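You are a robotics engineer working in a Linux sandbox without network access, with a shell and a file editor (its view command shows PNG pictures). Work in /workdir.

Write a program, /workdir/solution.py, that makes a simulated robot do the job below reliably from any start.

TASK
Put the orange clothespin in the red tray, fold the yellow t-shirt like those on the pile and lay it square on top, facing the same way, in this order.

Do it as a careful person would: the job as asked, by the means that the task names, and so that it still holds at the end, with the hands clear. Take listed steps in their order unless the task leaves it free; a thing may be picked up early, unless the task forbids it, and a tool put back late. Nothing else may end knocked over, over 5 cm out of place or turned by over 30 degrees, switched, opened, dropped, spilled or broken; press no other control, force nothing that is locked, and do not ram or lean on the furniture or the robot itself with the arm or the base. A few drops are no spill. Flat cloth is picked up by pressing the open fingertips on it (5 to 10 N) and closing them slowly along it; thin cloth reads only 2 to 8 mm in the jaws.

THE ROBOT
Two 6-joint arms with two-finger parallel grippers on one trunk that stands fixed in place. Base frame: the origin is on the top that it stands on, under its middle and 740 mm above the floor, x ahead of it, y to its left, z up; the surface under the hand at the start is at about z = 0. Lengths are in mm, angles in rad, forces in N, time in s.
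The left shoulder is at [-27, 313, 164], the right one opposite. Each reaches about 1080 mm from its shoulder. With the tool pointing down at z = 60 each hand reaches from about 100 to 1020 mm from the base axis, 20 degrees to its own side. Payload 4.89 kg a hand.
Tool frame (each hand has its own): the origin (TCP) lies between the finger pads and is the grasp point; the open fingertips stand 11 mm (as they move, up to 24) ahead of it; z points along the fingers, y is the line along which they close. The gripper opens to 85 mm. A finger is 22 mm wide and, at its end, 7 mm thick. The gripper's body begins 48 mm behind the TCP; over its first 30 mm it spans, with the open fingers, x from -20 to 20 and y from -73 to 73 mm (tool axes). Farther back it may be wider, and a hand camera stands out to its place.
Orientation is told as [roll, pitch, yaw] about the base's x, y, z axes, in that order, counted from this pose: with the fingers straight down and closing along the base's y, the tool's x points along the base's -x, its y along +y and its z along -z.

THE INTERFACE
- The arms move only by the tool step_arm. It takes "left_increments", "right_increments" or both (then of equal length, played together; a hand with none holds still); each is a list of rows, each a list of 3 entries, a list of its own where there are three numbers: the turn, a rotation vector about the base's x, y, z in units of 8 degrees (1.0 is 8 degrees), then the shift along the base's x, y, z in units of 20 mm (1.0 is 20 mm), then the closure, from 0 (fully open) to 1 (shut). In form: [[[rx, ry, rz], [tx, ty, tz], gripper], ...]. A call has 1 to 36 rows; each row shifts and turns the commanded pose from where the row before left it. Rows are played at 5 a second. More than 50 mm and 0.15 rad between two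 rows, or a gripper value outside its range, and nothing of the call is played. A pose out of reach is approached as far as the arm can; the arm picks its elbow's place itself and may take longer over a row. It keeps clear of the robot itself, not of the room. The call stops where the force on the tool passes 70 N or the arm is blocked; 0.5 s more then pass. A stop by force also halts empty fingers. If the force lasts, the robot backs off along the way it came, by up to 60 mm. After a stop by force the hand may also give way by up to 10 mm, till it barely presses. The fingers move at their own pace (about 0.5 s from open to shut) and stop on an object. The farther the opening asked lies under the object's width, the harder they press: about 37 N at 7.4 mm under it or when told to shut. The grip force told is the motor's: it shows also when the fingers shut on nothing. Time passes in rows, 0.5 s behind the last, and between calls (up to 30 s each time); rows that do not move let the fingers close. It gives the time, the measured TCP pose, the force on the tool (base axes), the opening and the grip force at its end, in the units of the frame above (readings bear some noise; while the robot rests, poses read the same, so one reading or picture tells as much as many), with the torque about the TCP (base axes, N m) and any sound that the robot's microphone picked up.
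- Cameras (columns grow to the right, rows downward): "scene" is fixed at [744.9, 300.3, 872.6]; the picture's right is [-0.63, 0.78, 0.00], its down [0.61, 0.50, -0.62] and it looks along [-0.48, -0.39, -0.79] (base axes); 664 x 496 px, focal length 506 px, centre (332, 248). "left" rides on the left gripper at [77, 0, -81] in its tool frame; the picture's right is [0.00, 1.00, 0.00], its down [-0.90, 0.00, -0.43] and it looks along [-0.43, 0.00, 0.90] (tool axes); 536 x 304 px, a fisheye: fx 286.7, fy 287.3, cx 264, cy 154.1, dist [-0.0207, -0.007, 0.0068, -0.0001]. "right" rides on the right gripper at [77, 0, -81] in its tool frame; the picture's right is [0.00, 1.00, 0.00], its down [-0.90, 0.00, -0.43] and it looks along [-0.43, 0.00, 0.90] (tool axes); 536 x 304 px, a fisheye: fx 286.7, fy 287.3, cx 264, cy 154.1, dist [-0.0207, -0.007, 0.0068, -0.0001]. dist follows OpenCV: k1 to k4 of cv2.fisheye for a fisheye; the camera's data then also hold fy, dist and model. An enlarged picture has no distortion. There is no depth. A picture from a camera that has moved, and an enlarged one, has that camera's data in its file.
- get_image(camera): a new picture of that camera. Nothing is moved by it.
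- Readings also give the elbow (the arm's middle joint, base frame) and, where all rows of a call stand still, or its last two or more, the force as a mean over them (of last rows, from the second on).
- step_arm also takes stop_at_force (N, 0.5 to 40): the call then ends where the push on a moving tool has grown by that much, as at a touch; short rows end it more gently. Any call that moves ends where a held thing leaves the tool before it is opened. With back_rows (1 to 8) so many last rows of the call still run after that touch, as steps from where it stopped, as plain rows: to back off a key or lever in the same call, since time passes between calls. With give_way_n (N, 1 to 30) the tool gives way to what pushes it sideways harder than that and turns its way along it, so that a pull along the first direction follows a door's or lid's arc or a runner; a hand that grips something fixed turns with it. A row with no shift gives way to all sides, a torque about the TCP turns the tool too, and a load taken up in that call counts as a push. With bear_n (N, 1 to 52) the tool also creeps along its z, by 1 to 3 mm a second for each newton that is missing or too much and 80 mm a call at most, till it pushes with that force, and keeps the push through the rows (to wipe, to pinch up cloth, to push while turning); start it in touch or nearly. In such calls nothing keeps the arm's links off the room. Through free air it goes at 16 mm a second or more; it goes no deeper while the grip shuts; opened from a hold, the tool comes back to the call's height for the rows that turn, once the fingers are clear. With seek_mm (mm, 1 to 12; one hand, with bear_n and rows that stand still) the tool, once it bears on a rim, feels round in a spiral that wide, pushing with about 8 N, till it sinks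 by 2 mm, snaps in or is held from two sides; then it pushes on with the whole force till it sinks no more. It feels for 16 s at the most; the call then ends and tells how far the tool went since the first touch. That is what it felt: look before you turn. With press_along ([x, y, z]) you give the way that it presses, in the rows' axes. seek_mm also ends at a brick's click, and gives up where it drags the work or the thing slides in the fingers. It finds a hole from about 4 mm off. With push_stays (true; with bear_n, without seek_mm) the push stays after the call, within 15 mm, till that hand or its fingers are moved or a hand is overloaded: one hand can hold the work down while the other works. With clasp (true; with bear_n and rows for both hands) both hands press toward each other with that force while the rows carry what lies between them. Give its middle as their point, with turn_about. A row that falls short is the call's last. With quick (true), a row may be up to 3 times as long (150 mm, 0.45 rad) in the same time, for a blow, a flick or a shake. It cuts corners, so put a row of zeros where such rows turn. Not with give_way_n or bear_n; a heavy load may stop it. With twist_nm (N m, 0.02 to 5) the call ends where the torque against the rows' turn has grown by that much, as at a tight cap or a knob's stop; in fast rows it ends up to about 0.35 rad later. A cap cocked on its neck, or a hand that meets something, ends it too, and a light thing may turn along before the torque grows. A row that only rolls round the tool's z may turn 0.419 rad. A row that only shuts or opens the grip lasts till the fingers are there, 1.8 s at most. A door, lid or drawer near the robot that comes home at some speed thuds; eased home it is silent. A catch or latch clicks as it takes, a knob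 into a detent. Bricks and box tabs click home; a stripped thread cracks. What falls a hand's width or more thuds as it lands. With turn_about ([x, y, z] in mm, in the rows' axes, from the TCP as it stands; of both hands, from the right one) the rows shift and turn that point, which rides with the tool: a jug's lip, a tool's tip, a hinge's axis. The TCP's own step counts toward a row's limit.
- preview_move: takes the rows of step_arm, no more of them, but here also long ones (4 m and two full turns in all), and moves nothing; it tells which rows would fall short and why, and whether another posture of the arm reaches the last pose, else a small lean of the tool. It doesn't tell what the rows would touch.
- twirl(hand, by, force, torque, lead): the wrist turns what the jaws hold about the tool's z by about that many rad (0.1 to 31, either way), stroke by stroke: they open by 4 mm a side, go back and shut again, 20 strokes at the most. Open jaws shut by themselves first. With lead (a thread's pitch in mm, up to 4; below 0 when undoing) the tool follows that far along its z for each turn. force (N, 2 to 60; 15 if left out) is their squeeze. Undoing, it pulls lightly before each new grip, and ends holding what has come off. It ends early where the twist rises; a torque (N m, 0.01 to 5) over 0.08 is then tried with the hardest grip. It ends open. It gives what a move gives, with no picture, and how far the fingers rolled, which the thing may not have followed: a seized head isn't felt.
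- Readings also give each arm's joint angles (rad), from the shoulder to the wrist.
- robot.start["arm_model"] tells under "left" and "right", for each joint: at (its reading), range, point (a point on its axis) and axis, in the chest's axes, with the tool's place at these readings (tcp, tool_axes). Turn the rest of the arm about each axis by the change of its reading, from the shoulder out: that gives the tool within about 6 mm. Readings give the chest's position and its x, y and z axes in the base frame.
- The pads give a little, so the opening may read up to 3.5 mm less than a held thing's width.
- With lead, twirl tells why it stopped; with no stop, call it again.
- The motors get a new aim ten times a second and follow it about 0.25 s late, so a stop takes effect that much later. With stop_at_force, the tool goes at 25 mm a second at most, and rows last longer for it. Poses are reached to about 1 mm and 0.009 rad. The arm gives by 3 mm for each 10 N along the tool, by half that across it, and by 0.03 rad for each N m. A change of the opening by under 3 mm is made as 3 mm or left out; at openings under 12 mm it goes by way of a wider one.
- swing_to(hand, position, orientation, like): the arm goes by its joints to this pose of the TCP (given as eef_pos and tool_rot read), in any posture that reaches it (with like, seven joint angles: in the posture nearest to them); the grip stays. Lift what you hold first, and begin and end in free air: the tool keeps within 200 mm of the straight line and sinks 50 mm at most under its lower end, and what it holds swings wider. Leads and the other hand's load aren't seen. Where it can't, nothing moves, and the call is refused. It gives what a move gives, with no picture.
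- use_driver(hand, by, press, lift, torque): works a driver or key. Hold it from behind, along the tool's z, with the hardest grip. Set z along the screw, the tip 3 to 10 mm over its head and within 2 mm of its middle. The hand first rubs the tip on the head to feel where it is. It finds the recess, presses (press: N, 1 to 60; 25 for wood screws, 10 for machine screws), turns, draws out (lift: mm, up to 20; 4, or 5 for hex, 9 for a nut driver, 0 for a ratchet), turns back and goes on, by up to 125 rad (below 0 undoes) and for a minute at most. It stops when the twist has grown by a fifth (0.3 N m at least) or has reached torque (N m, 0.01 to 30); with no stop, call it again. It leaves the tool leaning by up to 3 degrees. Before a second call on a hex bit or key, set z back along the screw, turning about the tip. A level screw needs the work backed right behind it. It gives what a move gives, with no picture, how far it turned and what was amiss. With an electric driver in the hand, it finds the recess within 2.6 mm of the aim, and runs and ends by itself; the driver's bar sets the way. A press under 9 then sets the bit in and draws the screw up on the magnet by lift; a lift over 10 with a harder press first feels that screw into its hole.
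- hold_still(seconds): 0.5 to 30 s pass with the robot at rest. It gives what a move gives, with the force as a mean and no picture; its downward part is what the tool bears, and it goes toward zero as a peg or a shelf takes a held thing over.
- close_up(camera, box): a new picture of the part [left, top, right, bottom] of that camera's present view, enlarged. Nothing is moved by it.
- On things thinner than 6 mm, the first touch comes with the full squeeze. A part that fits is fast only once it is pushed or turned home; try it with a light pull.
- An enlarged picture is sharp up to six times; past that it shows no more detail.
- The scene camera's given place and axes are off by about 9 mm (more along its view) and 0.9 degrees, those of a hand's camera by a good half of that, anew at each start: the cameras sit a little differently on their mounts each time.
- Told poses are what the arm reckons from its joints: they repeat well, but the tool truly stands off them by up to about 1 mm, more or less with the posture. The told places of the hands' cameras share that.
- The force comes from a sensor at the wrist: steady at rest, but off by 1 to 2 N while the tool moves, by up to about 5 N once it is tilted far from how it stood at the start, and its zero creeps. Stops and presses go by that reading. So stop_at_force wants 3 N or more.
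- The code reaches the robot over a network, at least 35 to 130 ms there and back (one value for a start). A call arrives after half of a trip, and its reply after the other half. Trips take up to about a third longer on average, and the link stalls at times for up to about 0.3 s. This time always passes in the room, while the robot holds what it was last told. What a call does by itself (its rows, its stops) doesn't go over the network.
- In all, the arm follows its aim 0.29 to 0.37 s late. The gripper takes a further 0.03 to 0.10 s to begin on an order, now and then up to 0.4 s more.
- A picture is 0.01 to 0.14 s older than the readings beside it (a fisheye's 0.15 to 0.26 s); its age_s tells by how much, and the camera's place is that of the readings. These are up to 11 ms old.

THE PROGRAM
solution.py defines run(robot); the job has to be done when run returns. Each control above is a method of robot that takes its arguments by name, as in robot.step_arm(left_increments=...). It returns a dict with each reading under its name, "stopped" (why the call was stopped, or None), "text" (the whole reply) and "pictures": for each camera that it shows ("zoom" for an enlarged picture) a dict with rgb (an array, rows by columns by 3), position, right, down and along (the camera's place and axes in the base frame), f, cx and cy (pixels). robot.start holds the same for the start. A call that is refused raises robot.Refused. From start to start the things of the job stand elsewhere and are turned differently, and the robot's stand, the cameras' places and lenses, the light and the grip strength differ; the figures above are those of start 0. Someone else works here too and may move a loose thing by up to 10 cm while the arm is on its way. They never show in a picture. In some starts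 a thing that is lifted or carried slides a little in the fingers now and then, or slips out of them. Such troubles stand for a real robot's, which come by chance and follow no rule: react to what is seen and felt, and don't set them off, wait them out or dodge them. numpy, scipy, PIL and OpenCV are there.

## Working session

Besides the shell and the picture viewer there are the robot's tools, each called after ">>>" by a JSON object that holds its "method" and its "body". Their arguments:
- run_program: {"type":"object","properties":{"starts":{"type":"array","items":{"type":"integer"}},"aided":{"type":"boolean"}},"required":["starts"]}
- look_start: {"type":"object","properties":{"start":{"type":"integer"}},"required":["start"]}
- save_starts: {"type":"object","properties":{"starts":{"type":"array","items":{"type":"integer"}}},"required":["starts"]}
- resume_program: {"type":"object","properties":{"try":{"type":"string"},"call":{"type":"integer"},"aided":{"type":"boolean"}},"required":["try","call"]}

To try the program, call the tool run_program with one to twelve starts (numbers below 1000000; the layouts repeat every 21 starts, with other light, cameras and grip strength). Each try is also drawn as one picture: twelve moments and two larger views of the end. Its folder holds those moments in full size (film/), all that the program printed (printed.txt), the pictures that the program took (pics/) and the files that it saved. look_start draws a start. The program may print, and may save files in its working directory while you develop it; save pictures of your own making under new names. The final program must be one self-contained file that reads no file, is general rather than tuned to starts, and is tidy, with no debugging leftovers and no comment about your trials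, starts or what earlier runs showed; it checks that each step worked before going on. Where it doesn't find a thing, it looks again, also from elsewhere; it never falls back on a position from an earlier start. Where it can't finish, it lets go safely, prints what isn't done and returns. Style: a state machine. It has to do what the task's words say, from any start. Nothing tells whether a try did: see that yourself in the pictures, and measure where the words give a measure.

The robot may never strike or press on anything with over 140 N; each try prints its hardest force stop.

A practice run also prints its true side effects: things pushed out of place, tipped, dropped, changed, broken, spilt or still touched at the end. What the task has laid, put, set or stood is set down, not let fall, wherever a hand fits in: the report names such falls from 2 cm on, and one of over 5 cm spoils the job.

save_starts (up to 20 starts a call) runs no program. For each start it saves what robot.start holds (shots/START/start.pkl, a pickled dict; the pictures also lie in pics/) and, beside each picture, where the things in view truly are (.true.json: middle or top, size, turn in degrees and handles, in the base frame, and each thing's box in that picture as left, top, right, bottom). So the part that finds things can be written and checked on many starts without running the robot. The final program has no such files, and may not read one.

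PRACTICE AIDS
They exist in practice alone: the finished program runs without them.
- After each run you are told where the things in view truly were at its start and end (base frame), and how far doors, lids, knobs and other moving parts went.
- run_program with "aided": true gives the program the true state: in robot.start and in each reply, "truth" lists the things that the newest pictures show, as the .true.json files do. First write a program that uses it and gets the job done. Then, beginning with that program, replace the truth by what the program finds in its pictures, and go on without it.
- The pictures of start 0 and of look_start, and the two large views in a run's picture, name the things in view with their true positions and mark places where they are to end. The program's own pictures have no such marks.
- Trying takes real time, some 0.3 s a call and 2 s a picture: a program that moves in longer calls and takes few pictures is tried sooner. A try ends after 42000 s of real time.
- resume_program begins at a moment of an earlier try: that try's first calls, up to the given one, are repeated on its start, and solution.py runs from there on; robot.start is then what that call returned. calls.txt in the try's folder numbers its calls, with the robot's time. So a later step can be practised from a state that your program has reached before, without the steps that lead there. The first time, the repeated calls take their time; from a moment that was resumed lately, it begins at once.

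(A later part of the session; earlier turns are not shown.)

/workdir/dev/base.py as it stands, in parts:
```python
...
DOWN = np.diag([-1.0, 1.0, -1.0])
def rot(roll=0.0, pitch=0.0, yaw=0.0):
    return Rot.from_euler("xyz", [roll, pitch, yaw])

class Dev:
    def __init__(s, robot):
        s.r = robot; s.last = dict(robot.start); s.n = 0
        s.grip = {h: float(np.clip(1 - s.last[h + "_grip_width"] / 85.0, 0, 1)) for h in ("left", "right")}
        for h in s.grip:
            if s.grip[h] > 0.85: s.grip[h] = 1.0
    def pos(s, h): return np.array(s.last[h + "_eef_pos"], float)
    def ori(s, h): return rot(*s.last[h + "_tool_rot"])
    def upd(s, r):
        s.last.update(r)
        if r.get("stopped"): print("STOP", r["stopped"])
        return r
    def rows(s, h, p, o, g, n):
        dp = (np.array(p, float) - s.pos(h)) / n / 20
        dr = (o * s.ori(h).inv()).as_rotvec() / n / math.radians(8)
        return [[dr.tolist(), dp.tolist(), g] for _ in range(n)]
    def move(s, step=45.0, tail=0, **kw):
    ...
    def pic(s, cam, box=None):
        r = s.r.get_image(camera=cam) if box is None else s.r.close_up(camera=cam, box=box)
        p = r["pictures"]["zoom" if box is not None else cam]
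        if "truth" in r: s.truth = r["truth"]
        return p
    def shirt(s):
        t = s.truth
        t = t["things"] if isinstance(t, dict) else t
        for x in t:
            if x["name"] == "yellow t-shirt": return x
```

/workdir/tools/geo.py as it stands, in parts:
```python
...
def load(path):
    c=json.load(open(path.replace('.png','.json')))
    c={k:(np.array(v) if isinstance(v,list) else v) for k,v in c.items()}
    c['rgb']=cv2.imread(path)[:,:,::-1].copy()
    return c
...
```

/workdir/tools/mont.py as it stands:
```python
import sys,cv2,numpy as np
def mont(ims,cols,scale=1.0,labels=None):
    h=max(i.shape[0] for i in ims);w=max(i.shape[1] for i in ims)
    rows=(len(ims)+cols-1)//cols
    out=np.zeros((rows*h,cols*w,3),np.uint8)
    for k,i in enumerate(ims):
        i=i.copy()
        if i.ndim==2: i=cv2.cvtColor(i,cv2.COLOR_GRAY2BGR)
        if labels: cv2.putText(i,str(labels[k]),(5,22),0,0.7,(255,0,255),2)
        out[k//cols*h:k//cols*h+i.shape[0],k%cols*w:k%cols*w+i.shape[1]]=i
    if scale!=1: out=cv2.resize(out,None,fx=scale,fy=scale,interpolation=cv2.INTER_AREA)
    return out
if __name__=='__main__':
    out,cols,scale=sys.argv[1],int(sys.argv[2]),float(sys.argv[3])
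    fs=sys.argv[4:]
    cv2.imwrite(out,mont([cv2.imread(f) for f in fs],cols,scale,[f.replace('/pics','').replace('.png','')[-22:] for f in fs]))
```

View /workdir/view/a.png

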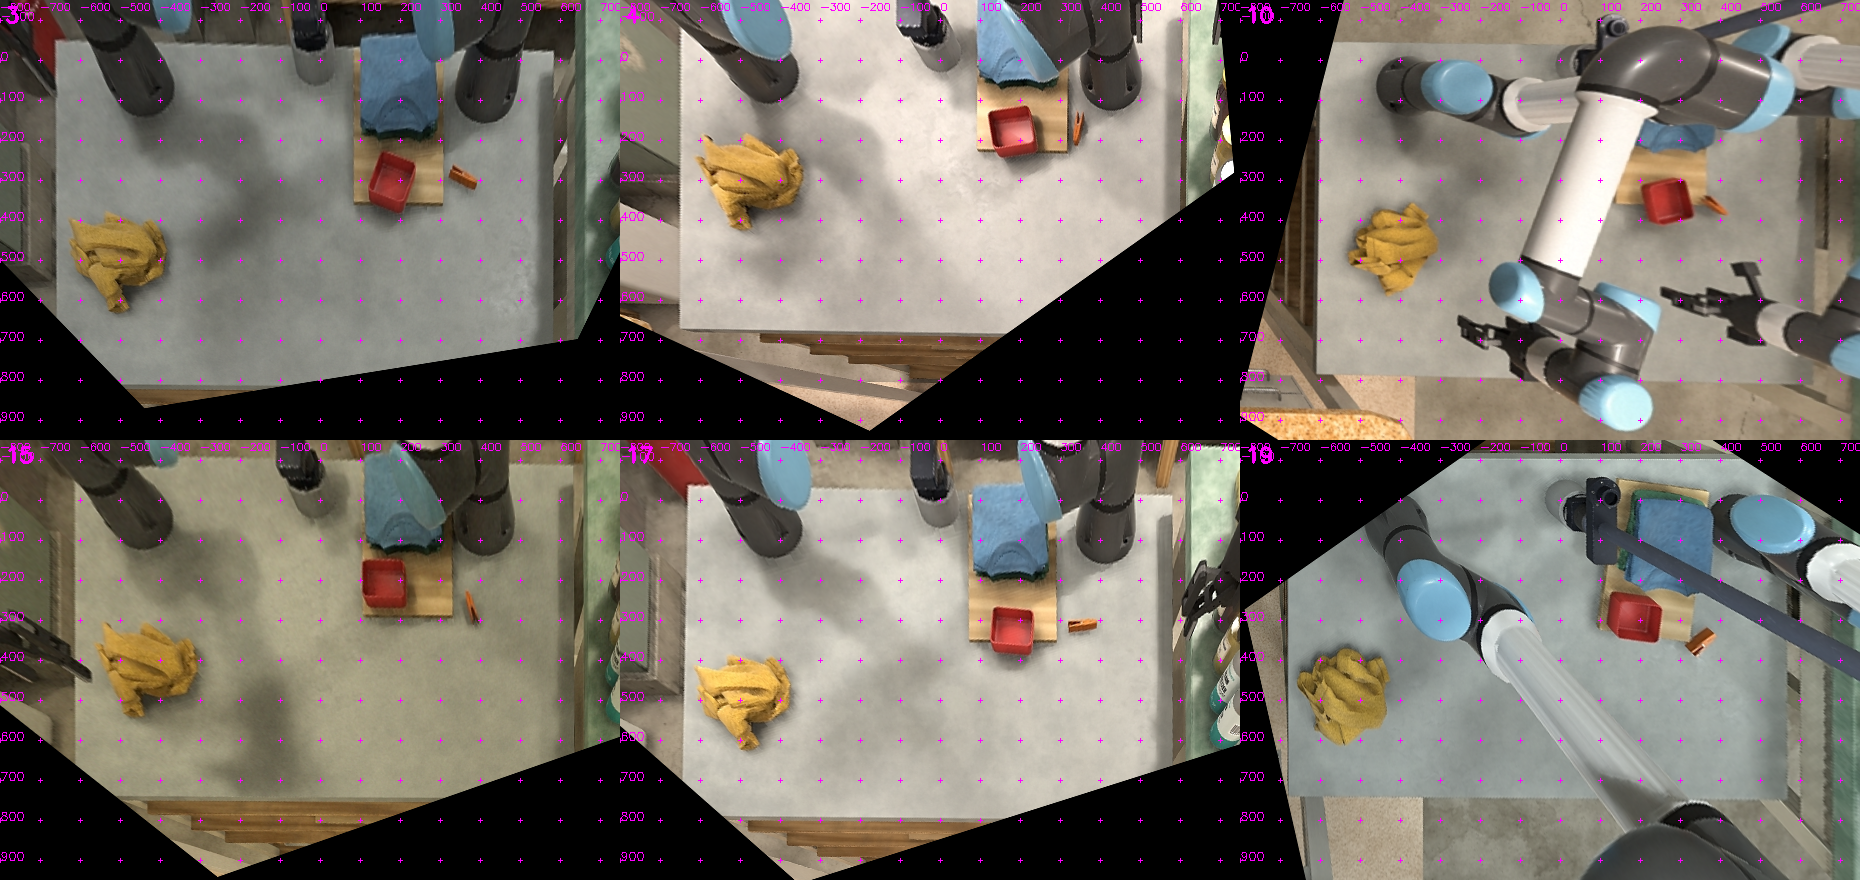

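```bash
cd /workdir; cat >> dev/base.py <<'E'
    def look(s, h, target, dist, yaw=0.0, lean=0.0, half=None, go=True):
        """camera looks at target from dist; lean>0: looks forward along the yaw direction"""
        o = rot(0, 0, yaw) * rot(0, 0.4445 - lean, 0)
        M = o.as_matrix() @ DOWN
        along = M @ np.array([-0.43, 0, 0.903])
        cam = np.array(target, float) - dist * along
        p = cam - M @ np.array([77.0, 0, -81])
        if not go: return (p, o)
        s.move(**{h: (p, o)})
        if half: return s.pic(h, [264 - half, 154 - half, 264 + half, 154 + half])
        return s.pic(h)
E
cat > dev/e2.py <<'E'
def run(robot):
    d = Dev(robot); d.truth = robot.start["truth"]
    print("wall", time.time())
    c = np.array(d.shirt()["centre"]); print(d.shirt())
    d.look("right", c, 330, 0, 0, 120)
    d.look("right", c + [0, 0, 0], 300, 0, 0.6, 120)
    d.look("right", c, 300, 1.57, 0.8, 120)
    d.look("right", c, 300, 0, 0.0)
    d.look("right", c, 300, -1.57, 0.8, 120)
    d.look("right", c, 300, 0, 0.0)
    d.look("right", c, 330, 0, -0.5, 120)
    try:
        r = robot.preview_move(right_increments=d.rows("right", [-10, 202, 100], rot(), 0, 10))
        print({k: v for k, v in r.items()})
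    except robot.Refused as e: print("refused", e)
    print("wall", time.time())
E
cat dev/base.py dev/e2.py > solution.py
```

```text
(no output)
```

>>> {"method": "run_program", "body": {"starts": [0,4,8,19], "aided": true}}

```text
start 0: the program ran to its end; ended at 19 s after 15 calls; force stops 0; side effects: none; picture: runs/004_start0/film.png
truly, at the start (base frame, mm): orange clothespin middle [370.0, 253.0, 8.0], turned 159.0 degrees; red tray inside top [288.0, 155.0, 15.0], turned -90.0 degrees; yellow t-shirt middle [425.0, -478.0, 28.0], its own corners (two of the hem, then the upper outer ends) [[374.0, -437.0, 2.0], [365.0, -528.0, 2.0], [383.0, -566.0, 1.0], [416.0, -385.0, 1.0]], the middle of its top edge [508.0, -536.0, 2.0], 20% lying open; red tray middle [288.0, 155.0, 26.0], turned -90.0 degrees
truly, at the end (base frame, mm): orange clothespin middle [370.0, 253.0, 8.0], turned 159.0 degrees; red tray inside top [288.0, 155.0, 15.0], turned -90.0 degrees; yellow t-shirt middle [425.0, -478.0, 28.0], its own corners (two of the hem, then the upper outer ends) [[374.0, -437.0, 2.0], [365.0, -528.0, 2.0], [383.0, -566.0, 1.0], [416.0, -385.0, 1.0]], the middle of its top edge [508.0, -536.0, 2.0], 20% lying open; red tray middle [288.0, 155.0, 26.0], turned -90.0 degrees
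wall 1798797312.807003
{'name': 'yellow t-shirt', 'centre': [425.0, -478.0, 28.0], 'corners': [[367.0, -574.0, 11.0], [513.0, -569.0, 7.0], [468.0, -389.0, 38.0], [371.0, -371.0, 13.0]], 'top_z': 73.0, 'own_corners': [[374.0, -437.0, 2.0], [365.0, -528.0, 2.0], [383.0, -566.0, 1.0], [416.0, -385.0, 1.0]], 'lies_open': 0.2, 'neck': [508.0, -536.0, 2.0]}
{'stopped': None, 'text': 'right hand would fall short: row 6, 7, 8, 9, 10 (row 6: the arm would meet the other arm; short by 87.0 mm and 0.105 rad; no clear posture reaches the last pose from here)', 'right hand would fall short': 'row 6, 7, 8, 9, 10 (row 6: the arm would meet the other arm; short by 87.0 mm and 0.105 rad; no clear posture reaches the last pose from here)', 'truth': [{'name': 'orange clothespin', 'centre': [370.0, 253.0, 8.0], 'size': [16.0, 72.0, 16.0], 'yaw': 159.0, 'tilt': 0, 'foot_top_z': [0.0, 16.0]}, {'name': 'red tray inside', 'top': [288.0, 155.0, 15.0], 'size': [90.0, 80.0], 'yaw': -90.0}, {'name': 'yellow t-shirt', 'centre': [425.0, -478.0, 28.0], 'corners': [[367.0, -574.0, 11.0], [513.0, -569.0, 7.0], [468.0, -389.0, 38.0], [371.0, -371.0, 13.0]], 'top_z': 73.0, 'own_corners': [[374.0, -437.0, 2.0], [365.0, -528.0, 2.0], [383.0, -566.0, 1.0], [416.0, -385.0, 1.0]], 'lies_open': 0.2, 'neck': [508.0, -536.0, 2.0]}, {'name': 'red tray', 'centre': [288.0, 155.0, 26.0], 'size': [100.0, 90.0, 30.0], 'yaw': -90.0, 'tilt': 0, 'foot_top_z': [11.0, 41.0]}], 'pictures': {}}
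wall 1798797335.8169496

start 4: the program ran to its end; ended at 19 s after 15 calls; force stops 0; side effects: none; picture: runs/004_start4/film.png
truly, at the start (base frame, mm): orange clothespin middle [188.0, 341.0, 8.0], turned 80.0 degrees; red tray inside top [218.0, 191.0, 15.0], turned 100.0 degrees; yellow t-shirt middle [334.0, -436.0, 28.0], its own corners (two of the hem, then the upper outer ends) [[274.0, -409.0, 2.0], [289.0, -500.0, 2.0], [315.0, -531.0, 1.0], [303.0, -348.0, 1.0]], the middle of its top edge [429.0, -472.0, 2.0], 21% lying open; canning lid middle [380.0, 680.0, 211.0], turned -10.0 degrees; empty can middle [465.0, 670.0, 161.0], turned 10.0 degrees; empty can middle [540.0, 670.0, 161.0], turned -30.0 degrees; canning lid middle [280.0, 680.0, 211.0], turned -10.0 degrees; new apple sauce jar middle [380.0, 680.0, 157.0], turned -10.0 degrees; new plum jam jar middle [280.0, 680.0, 157.0], turned -10.0 degrees; empty can middle [540.0, 755.0, 161.0], turned 50.0 degrees
truly, at the end (base frame, mm): orange clothespin middle [188.0, 341.0, 8.0], turned 80.0 degrees; red tray inside top [218.0, 191.0, 15.0], turned 100.0 degrees; yellow t-shirt middle [334.0, -436.0, 28.0], its own corners (two of the hem, then the upper outer ends) [[274.0, -409.0, 2.0], [289.0, -500.0, 2.0], [315.0, -531.0, 1.0], [303.0, -348.0, 1.0]], the middle of its top edge [429.0, -472.0, 2.0], 21% lying open; canning lid middle [380.0, 680.0, 211.0], turned -10.0 degrees; empty can middle [465.0, 670.0, 161.0], turned 10.0 degrees; empty can middle [540.0, 670.0, 161.0], turned -30.0 degrees; canning lid middle [280.0, 680.0, 211.0], turned -10.0 degrees; new apple sauce jar middle [380.0, 680.0, 157.0], turned -10.0 degrees; new plum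 jam jar middle [280.0, 680.0, 157.0], turned -10.0 degrees; empty can middle [540.0, 755.0, 161.0], turned 50.0 degrees
wall 1798797312.930922
{'name': 'yellow t-shirt', 'centre': [334.0, -436.0, 28.0], 'corners': [[302.0, -544.0, 11.0], [442.0, -502.0, 7.0], [353.0, -339.0, 38.0], [255.0, -346.0, 13.0]], 'top_z': 73.0, 'own_corners': [[274.0, -409.0, 2.0], [289.0, -500.0, 2.0], [315.0, -531.0, 1.0], [303.0, -348.0, 1.0]], 'lies_open': 0.21, 'neck': [429.0, -472.0, 2.0]}
{'stopped': None, 'text': 'every row is in reach', 'every row is in reach': '', 'truth': [{'name': 'orange clothespin', 'centre': [188.0, 341.0, 8.0], 'size': [16.0, 72.0, 16.0], 'yaw': 80.0, 'tilt': 0, 'foot_top_z': [0.0, 16.0]}, {'name': 'red tray inside', 'top': [218.0, 191.0, 15.0], 'size': [90.0, 80.0], 'yaw': 100.0}, {'name': 'yellow t-shirt', 'centre': [334.0, -436.0, 28.0], 'corners': [[302.0, -544.0, 11.0], [442.0, -502.0, 7.0], [353.0, -339.0, 38.0], [255.0, -346.0, 13.0]], 'top_z': 73.0, 'own_corners': [[274.0, -409.0, 2.0], [289.0, -500.0, 2.0], [315.0, -531.0, 1.0], [303.0, -348.0, 1.0]], 'lies_open': 0.21, 'neck': [429.0, -472.0, 2.0]}, {'name': 'canning lid', 'centre': [380.0, 680.0, 211.0], 'size': [66.0, 66.0, 8.0], 'yaw': -10.0, 'tilt': 0, 'foot_top_z': [207.0, 215.0]}, {'name': 'empty can', 'centre': [465.0, 670.0, 161.0], 'size': [66.0, 66.0, 122.0], 'yaw': 10.0, 'tilt': 0, 'foot_top_z': [100.0, 222.0]}, {'name': 'empty can', 'centre': [540.0, 670.0, 161.0], 'size': [66.0, 66.0, 122.0], 'yaw': -30.0, 'tilt': 0, 'foot_top_z': [100.0, 222.0]}, {'name': 'canning lid', 'centre': [280.0, 680.0, 211.0], 'size': [66.0, 66.0, 8.0], 'yaw': -10.0, 'tilt': 0, 'foot_top_z': [207.0, 215.0]}, {'name': 'new apple sauce jar', 'centre': [380.0, 680.0, 157.0], 'size': [74.0, 74.0, 113.0], 'yaw': -10.0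, 'tilt': 0, 'foot_top_z': [100.0, 213.0]}, {'name': 'new plum jam jar', 'centre': [280.0, 680.0, 157.0], 'size': [74.0, 74.0, 113.0], 'yaw': -10.0, 'tilt': 0, 'foot_top_z': [100.0, 213.0]}, {'name': 'empty can', 'centre': [540.0, 755.0, 161.0], 'size': [66.0, 66.0, 122.0], 'yaw': 50.0, 'tilt': 0, 'foot_top_z': [100.0, 222.0]}], 'pictures': {}}
wall 1798797335.8801787

start 8: the program ran to its end; ended at 20 s after 15 calls; force stops 0; side effects: none; picture: runs/004_start8/film.png
truly, at the start (base frame, mm): orange clothespin middle [302.0, 359.0, 8.0], turned 45.0 degrees; red tray inside top [288.0, 155.0, 15.0], turned -90.0 degrees; yellow t-shirt middle [457.0, -446.0, 28.0], its own corners (two of the hem, then the upper outer ends) [[392.0, -454.0, 2.0], [453.0, -523.0, 2.0], [491.0, -537.0, 1.0], [385.0, -387.0, 1.0]], the middle of its top edge [557.0, -426.0, 2.0], 20% lying open; canning lid middle [480.0, 680.0, 211.0], turned -10.0 degrees; canning lid middle [380.0, 680.0, 211.0], turned -10.0 degrees; new apple sauce jar middle [480.0, 680.0, 157.0], turned -10.0 degrees; new plum jam jar middle [380.0, 680.0, 157.0], turned -10.0 degrees; empty can middle [565.0, 670.0, 161.0], turned 10.0 degrees; empty can middle [640.0, 670.0, 161.0], turned -30.0 degrees; empty can middle [640.0, 755.0, 161.0], turned 50.0 degrees; jar sealer middle [165.0, 780.0, 230.0], turned 0.0 degrees; red tray middle [288.0, 155.0, 26.0], turned -90.0 degrees
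truly, at the end (base frame, mm): orange clothespin middle [302.0, 359.0, 8.0], turned 45.0 degrees; red tray inside top [288.0, 155.0, 15.0], turned -90.0 degrees; yellow t-shirt middle [457.0, -446.0, 28.0], its own corners (two of the hem, then the upper outer ends) [[392.0, -454.0, 2.0], [453.0, -523.0, 2.0], [491.0, -537.0, 1.0], [385.0, -387.0, 1.0]], the middle of its top edge [557.0, -426.0, 2.0], 20% lying open; canning lid middle [480.0, 680.0, 211.0], turned -10.0 degrees; canning lid middle [380.0, 680.0, 211.0], turned -10.0 degrees; new apple sauce jar middle [480.0, 680.0, 157.0], turned -10.0 degrees; new plum jam jar middle [380.0, 680.0, 157.0], turned -10.0 degrees; empty can middle [565.0, 670.0, 161.0], turned 10.0 degrees; empty can middle [640.0, 670.0, 161.0], turned -30.0 degrees; empty can middle [640.0, 755.0, 161.0], turned 50.0 degrees; jar sealer middle [165.0, 780.0, 230.0], turned 0.0 degrees; red tray middle [288.0, 155.0, 26.0], turned -90.0 degrees
wall 1798797312.8091924
{'name': 'yellow t-shirt', 'centre': [457.0, -446.0, 28.0], 'corners': [[486.0, -554.0, 11.0], [584.0, -446.0, 7.0], [423.0, -353.0, 38.0], [343.0, -410.0, 13.0]], 'top_z': 73.0, 'own_corners': [[392.0, -454.0, 2.0], [453.0, -523.0, 2.0], [491.0, -537.0, 1.0], [385.0, -387.0, 1.0]], 'lies_open': 0.2, 'neck': [557.0, -426.0, 2.0]}
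{'stopped': None, 'text': 'every row is in reach', 'every row is in reach': '', 'truth': [{'name': 'orange clothespin', 'centre': [302.0, 359.0, 8.0], 'size': [16.0, 72.0, 16.0], 'yaw': 45.0, 'tilt': 0, 'foot_top_z': [0.0, 16.0]}, {'name': 'red tray inside', 'top': [288.0, 155.0, 15.0], 'size': [90.0, 80.0], 'yaw': -90.0}, {'name': 'yellow t-shirt', 'centre': [457.0, -446.0, 28.0], 'corners': [[486.0, -554.0, 11.0], [584.0, -446.0, 7.0], [423.0, -353.0, 38.0], [343.0, -410.0, 13.0]], 'top_z': 73.0, 'own_corners': [[392.0, -454.0, 2.0], [453.0, -523.0, 2.0], [491.0, -537.0, 1.0], [385.0, -387.0, 1.0]], 'lies_open': 0.2, 'neck': [557.0, -426.0, 2.0]}, {'name': 'canning lid', 'centre': [480.0, 680.0, 211.0], 'size': [66.0, 66.0, 8.0], 'yaw': -10.0, 'tilt': 0, 'foot_top_z': [207.0, 215.0]}, {'name': 'canning lid', 'centre': [380.0, 680.0, 211.0], 'size': [66.0, 66.0, 8.0], 'yaw': -10.0, 'tilt': 0, 'foot_top_z': [207.0, 215.0]}, {'name': 'new apple sauce jar', 'centre': [480.0, 680.0, 157.0], 'size': [74.0, 74.0, 113.0], 'yaw': -10.0, 'tilt': 0, 'foot_top_z': [100.0, 213.0]}, {'name': 'new plum jam jar', 'centre': [380.0, 680.0, 157.0], 'size': [74.0, 74.0, 113.0], 'yaw': -10.0, 'tilt': 0, 'foot_top_z': [100.0, 213.0]}, {'name': 'empty can', 'centre': [565.0, 670.0, 161.0], 'size': [66.0, 66.0, 122.0], 'yaw': 10.0, 'tilt': 0, 'foot_top_z': [100.0, 222.0]}, {'name': 'empty can', 'centre': [640.0, 670.0, 161.0], 'size': [66.0, 66.0, 122.0], 'yaw': -30.0, 'tilt': 0, 'foot_top_z': [100.0, 222.0]}, {'name': 'empty can', 'centre': [640.0, 755.0, 161.0], 'size': [66.0, 66.0, 122.0], 'yaw': 50.0, 'tilt': 0, 'foot_top_z': [100.0, 222.0]}, {'name': 'jar sealer', 'centre': [165.0, 780.0, 230.0], 'size': [230.0, 160.0, 260.0], 'yaw': 0.0, 'tilt': 0, 'foot_top_z': [100.0, 360.0]}, {'name':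 'red tray', 'centre': [288.0, 155.0, 26.0], 'size': [100.0, 90.0, 30.0], 'yaw': -90.0, 'tilt': 0, 'foot_top_z': [11.0, 41.0]}], 'pictures': {}}
wall 1798797336.0550141

start 19: the program ran to its end; ended at 18 s after 15 calls; force stops 0; side effects: none; picture: runs/004_start19/film.png
truly, at the start (base frame, mm): orange clothespin middle [340.0, 323.0, 8.0], turned -137.0 degrees; red tray inside top [263.0, 141.0, 15.0], turned -98.0 degrees; yellow t-shirt middle [458.0, -550.0, 28.0], its own corners (two of the hem, then the upper outer ends) [[400.0, -520.0, 2.0], [410.0, -611.0, 2.0], [435.0, -644.0, 1.0], [432.0, -460.0, 1.0]], the middle of its top edge [552.0, -590.0, 2.0], 21% lying open; red tray middle [263.0, 141.0, 26.0], turned -98.0 degrees
truly, at the end (base frame, mm): orange clothespin middle [340.0, 323.0, 8.0], turned -137.0 degrees; red tray inside top [263.0, 141.0, 15.0], turned -98.0 degrees; yellow t-shirt middle [458.0, -550.0, 28.0], its own corners (two of the hem, then the upper outer ends) [[400.0, -520.0, 2.0], [410.0, -611.0, 2.0], [435.0, -644.0, 1.0], [432.0, -460.0, 1.0]], the middle of its top edge [552.0, -590.0, 2.0], 21% lying open; red tray middle [263.0, 141.0, 26.0], turned -98.0 degrees
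wall 1798797312.8961563
{'name': 'yellow t-shirt', 'centre': [458.0, -550.0, 28.0], 'corners': [[420.0, -655.0, 11.0], [563.0, -621.0, 7.0], [483.0, -453.0, 38.0], [385.0, -455.0, 13.0]], 'top_z': 73.0, 'own_corners': [[400.0, -520.0, 2.0], [410.0, -611.0, 2.0], [435.0, -644.0, 1.0], [432.0, -460.0, 1.0]], 'lies_open': 0.21, 'neck': [552.0, -590.0, 2.0]}
{'stopped': None, 'text': 'right hand would fall short: row 6, 7, 8, 9, 10 (row 6: the arm would meet the other arm; short by 67.0 mm and 0.07 rad; no clear posture reaches the last pose from here)', 'right hand would fall short': 'row 6, 7, 8, 9, 10 (row 6: the arm would meet the other arm; short by 67.0 mm and 0.07 rad; no clear posture reaches the last pose from here)', 'truth': [{'name': 'orange clothespin', 'centre': [340.0, 323.0, 8.0], 'size': [16.0, 72.0, 16.0], 'yaw': -137.0, 'tilt': 0, 'foot_top_z': [0.0, 16.0]}, {'name': 'red tray inside', 'top': [263.0, 141.0, 15.0], 'size': [90.0, 80.0], 'yaw': -98.0}, {'name': 'yellow t-shirt', 'centre': [458.0, -550.0, 28.0], 'corners': [[420.0, -655.0, 11.0], [563.0, -621.0, 7.0], [483.0, -453.0, 38.0], [385.0, -455.0, 13.0]], 'top_z': 73.0, 'own_corners': [[400.0, -520.0, 2.0], [410.0, -611.0, 2.0], [435.0, -644.0, 1.0], [432.0, -460.0, 1.0]], 'lies_open': 0.21, 'neck': [552.0, -590.0, 2.0]}, {'name': 'red tray', 'centre': [263.0, 141.0, 26.0], 'size': [100.0, 90.0, 30.0], 'yaw': -98.0, 'tilt': 0, 'foot_top_z': [11.0, 41.0]}], 'pictures': {}}
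wall 1798797335.3529198
```

```bash
cd /workdir; P=runs/004_start0/pics; python3 tools/mont.py view/a.png 3 1 $P/*zoom.png runs/004_start8/pics/002_zoom.png
```

```text
(no output)
```

View /workdir/view/a.png

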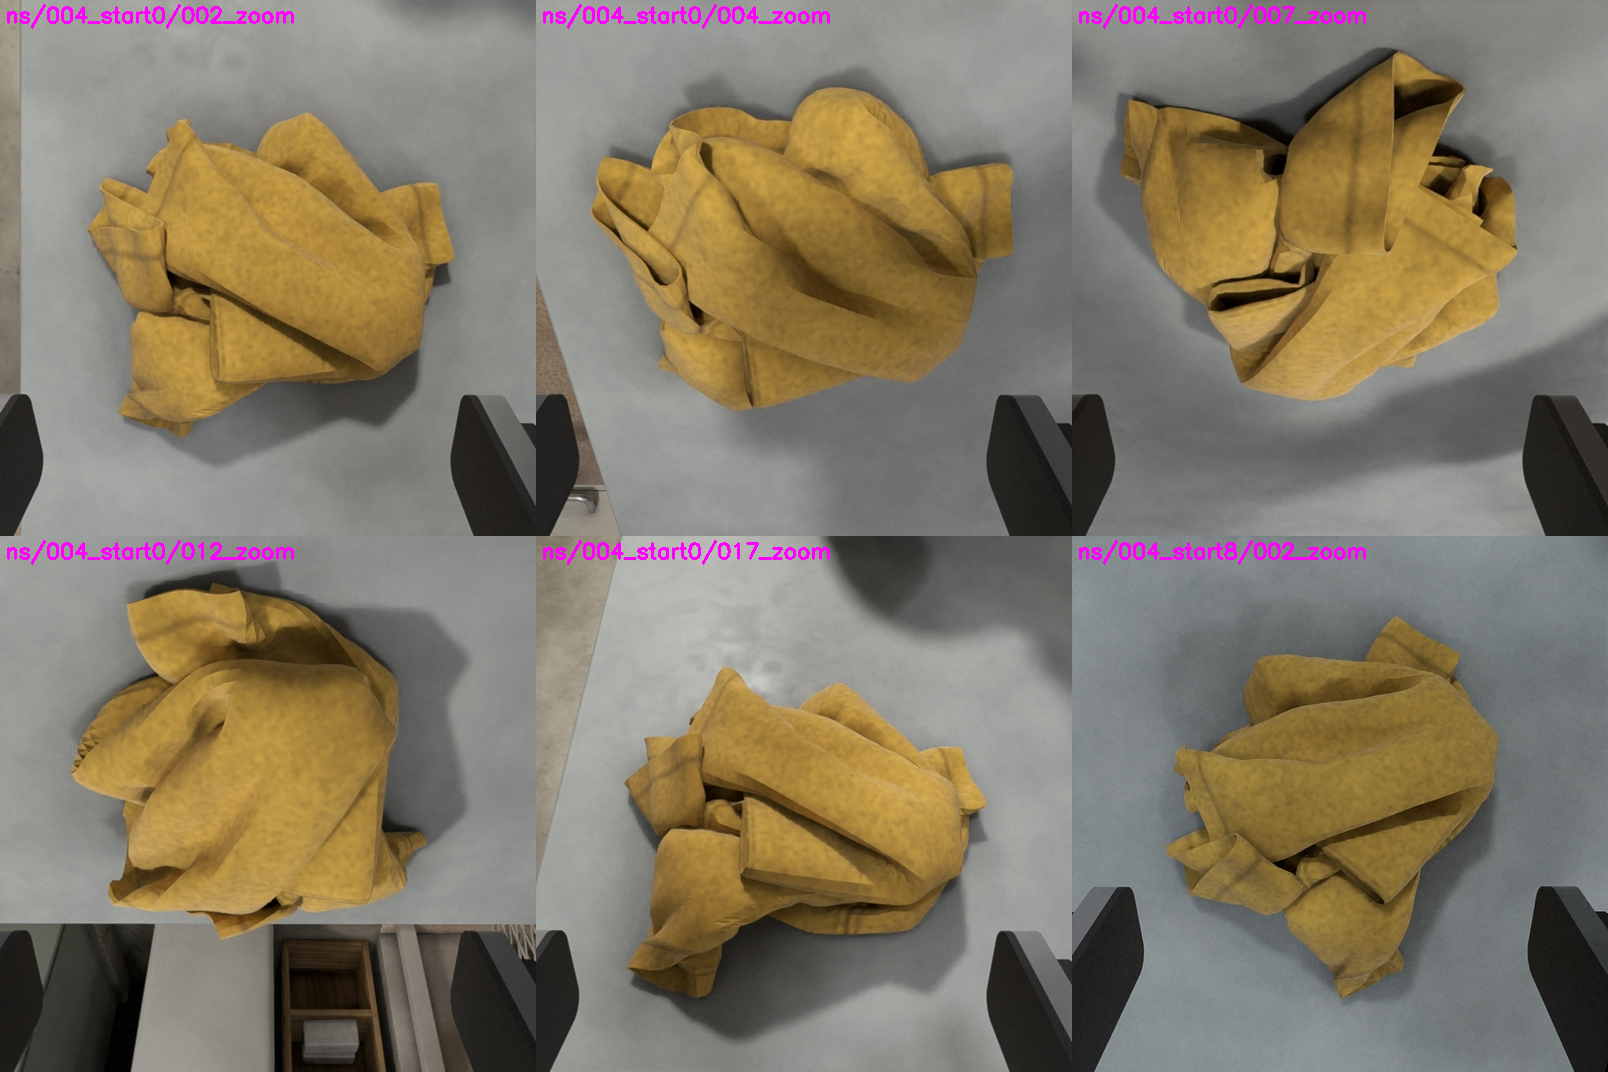

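```bash
cd /workdir; cat >> tools/geo.py <<'E'
def ray(c,u,v):
    x=(u-c['cx'])/c['f'];y=(v-c['cy'])/c.get('fy',c['f'])
    if c.get('model')=='fisheye':
        td=np.hypot(x,y);t=td;k=c['dist']
        for _ in range(8): t=td/(1+k[0]*t**2+k[1]*t**4+k[2]*t**6+k[3]*t**8)
        d=np.sin(t)*(x*c['right']+y*c['down'])/td+np.cos(t)*c['along']
    else: d=x*c['right']+y*c['down']+c['along']
    return d/np.linalg.norm(d)
def tri(obs):
    A=np.zeros((3,3));b=np.zeros(3)
    for c,u,v in obs:
        d=ray(c,u,v);M=np.eye(3)-np.outer(d,d);A+=M;b+=M@c['position']
    return np.linalg.solve(A,b)
E
python3 -c "
import sys;sys.path.insert(0,'tools')
from geo import *
P='runs/004_start0/pics/'
a,b,c=load(P+'002_zoom.png'),load(P+'017_zoom.png'),load(P+'004_zoom.png')
for n,o in dict(B1=[(a,437,183),(b,425,212),(c,474,164)],B2=[(a,453,262),(b,450,270),(c,476,255)],A1=[(a,102,180),(b,109,202),(c,65,157)],A2=[(a,88,227),(b,90,247),(c,55,214)],A3=[(a,165,225),(b,166,201)],C1=[(a,120,411),(b,92,432)],C2=[(a,185,436),(b,165,461)],H=[(a,183,120),(b,188,132)]).items(): print(n,tri(o).round())
"
```

```text
B1 [ 373. -372.   10.]
B2 [ 422. -365.   20.]
A1 [ 370. -580.   14.]
A2 [ 401. -590.   13.]
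A3 [ 403. -532.   63.]
C1 [ 516. -572.    6.]
C2 [ 532. -530.    7.]
H [ 345. -524.   55.]
```

```bash
cd /workdir; python3 - <<'E'
s=open('dev/base.py').read()
s=s.replace('''        if r.get("stopped"): print("STOP", r["stopped"])''','''        if r.get("stopped"): log("STOP", r["stopped"])''')
s=s.replace('class Dev:','''T0 = time.time()
def log(*a):
    with open("log.txt", "a") as f: print(f"[{time.time()-T0:.0f}]", *a, file=f)
def I(a): return np.round(np.array(a, float)).astype(int).tolist()
def ahead(w): return 24 - 57.15 * (0.9947 - math.cos(math.asin(-0.103 + w / 114.3)))
class Dev:''')
s+='''    def state(s, tag=""):
        L = s.last
        log(tag, "t", L["t"], *[f"{h[0]}: p{I(L[h+'_eef_pos'])} F{L[h+'_wrist_force']} w{L[h+'_grip_width']}" for h in ("left", "right")])
    def tell(s, tag=""):
        y = s.shirt()
        if y: log(tag, "own", I(y["own_corners"]), "neck", I(y["neck"]), "open", y["lies_open"], "top", y["top_z"], "corners", I(y["corners"]))
    def path(s, **kw):
        """hand=[(pos, ori, grip), ...] one row each"""
        rows = {}
        for h in ("left", "right"):
            if h not in kw: continue
            p, o = s.pos(h), s.ori(h); rows[h] = []
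            for q, oo, g in kw.pop(h):
                oo = o if oo is None else oo
                rows[h].append([((oo * o.inv()).as_rotvec() / math.radians(8)).tolist(), ((np.array(q, float) - p) / 20).tolist(), g])
                p, o = np.array(q, float), oo; s.grip[h] = g
        return s.upd(s.r.step_arm(**{h + "_increments": v for h, v in rows.items()}, **kw))
    def close(s, hands, w0, force=7, n=5):
        rows = {h + "_increments": [[[0,0,0],[0,0,0], 1 - w0 / 85 * (1 - k / n)] for k in [0] + list(range(n + 1)) + [n]] for h in hands}
        for h in hands: s.grip[h] = 1.0
        return s.upd(s.r.step_arm(**rows, bear_n=force, press_along=[0, 0, -1]))
'''
open('dev/base.py','w').write(s)
E
cat > dev/e3.py <<'E'
VAR = {(505,-483):"back", (496,-462):"fwd", (513,-473):"fling", (496,-509):"back2", (493,-485):"fwd2", (502,-462):"oneA", (474,-429):"collar", (461,-454):"fling2"}
def run(robot):
    d = Dev(robot); d.truth = robot.start["truth"]
    y = d.shirt(); c = np.array(y["centre"]); nk = np.array(y["neck"]) - c
    var = min(VAR.items(), key=lambda kv: np.hypot(*(c[:2] - kv[0])))[1]; log(var)
    dl = math.atan2(nk[1], nk[0]) - math.atan2(-58, 83); Rz = rot(0, 0, dl)
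    c[2] = 0
    A = c + Rz.apply([-33, -96, 0]); B = c + Rz.apply([-28, 97, 0]); C = c + Rz.apply([90, -66, 0])
    w = 65; g = 1 - w / 85
    def pose(P, o, lift, th):
        z = o.as_matrix() @ DOWN[:, 2]
        return P - z * ahead(w) + [0, 0, 11 * abs(math.sin(th)) + lift]
    tA, tB = 0.2, 0.35
    oA, oB = rot(0, tA, -1.57 + dl), rot(0, -tB, -1.57 + dl)
    if var in ("oneA", "collar"):
        if var == "collar": A, oA = C, rot(0, tA, -0.5 + dl)
        d.move(left=([450, 400, 350], rot()), right=(pose(A, oA, 100, tA), oA, g))
        d.move(right=(pose(A, oA, 2, tA), oA), step=25); d.state("down")
        d.close(["right"], w); d.state("closed")
        d.move(right=([450, -250, 640], rot(0, 0, -1.57)), left=d.look("left", [450, -250, 330], 600, -1.57, 1.4, go=False)); d.state("up")
        d.pic("scene"); d.tell("hang"); d.pic("left", [84, 0, 444, 304])
        d.move(right=([450, -250, 640], rot(0, 0, 0)))
        d.pic("scene"); d.tell("hang"); d.pic("left", [84, 0, 444, 304])
        d.move(right=([450, -250, 640], rot(0, 0, 1.57)))
        d.pic("scene"); d.tell("hang"); d.pic("left", [84, 0, 444, 304])
        return
    d.move(left=(pose(B, oB, 150, tB) + [0, 80, 0], oB, g), right=(pose(A, oA, 150, tA), oA, g))
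    d.move(left=(pose(B, oB, 60, tB), oB, g), right=(pose(A, oA, 60, tA), oA, g))
    d.move(left=(pose(B, oB, 2, tB), oB), right=(pose(A, oA, 2, tA), oA), step=25); d.state("down")
    d.close(["left", "right"], w); d.state("closed")
    d.pic("scene")
    x0 = 330 if var.startswith("fwd") else 600; y0 = -220
    th = 0.35 if not var.endswith("2") else 0.8
    oA, oB = rot(0, th, -1.57), rot(0, -min(th, 0.5), -1.57)
    d.move(left=([x0, y0 + 190, 480], oB), right=([x0, y0 - 190, 480], oA)); d.state("up")
    d.pic("scene"); d.tell("up")
    d.move(left=([x0, y0 + 330, 480], oB), right=([x0, y0 - 330, 480], oA), stop_at_force=4); d.state("spread")
    d.pic("scene"); d.pic("left"); d.pic("right"); d.tell("spread")
    h = (d.pos("left")[1] - d.pos("right")[1]) / 2 - 8
    own = np.array(d.shirt()["own_corners"]); L = 480 - own[:2, 2].min()
    def go(pts, **kw):
        return d.path(left=[([x, y0 + h, z], oB, 1.0) for x, z in pts], right=[([x, y0 - h, z], oA, 1.0) for x, z in pts], **kw)
    def line(a, b, n): return [tuple(np.array(a) + (np.array(b) - np.array(a)) * k / n) for k in range(1, n + 1)]
    if var.startswith("back"):
        go(line((600, 480), (720, L + 10), 5) + line((720, L + 10), (330, 40), 14))
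    elif var.startswith("fwd"):
        go(line((330, 480), (330, L + 10), 5) + line((330, L + 10), (720, 40), 14))
    else:
        go(line((600, 480), (380, L + 40), 6))
        go([(480, L + 50), (620, L + 60), (720, L + 20), (690, L - 110), (590, L - 210), (480, 90), (400, 50), (360, 40), (330, 40)], quick=True)
    d.state("laid"); d.pic("scene"); d.tell("laid")
    d.move(left=(None, None, 0.5), right=(None, None, 0.5), tail=1)
    d.move(left=(d.pos("left") + [0, 40, 80],), right=(d.pos("right") + [0, -40, 80],))
    d.move(left=([450, 300, 350], rot()), right=d.look("right", [480, y0, 0], 620, go=False) + (0.0,))
    d.pic("scene"); d.pic("right"); d.pic("right", [104, 0, 424, 304]); d.tell("end"); d.state("end")
E
cat dev/base.py dev/e3.py > solution.py
```

```text
(no output)
```

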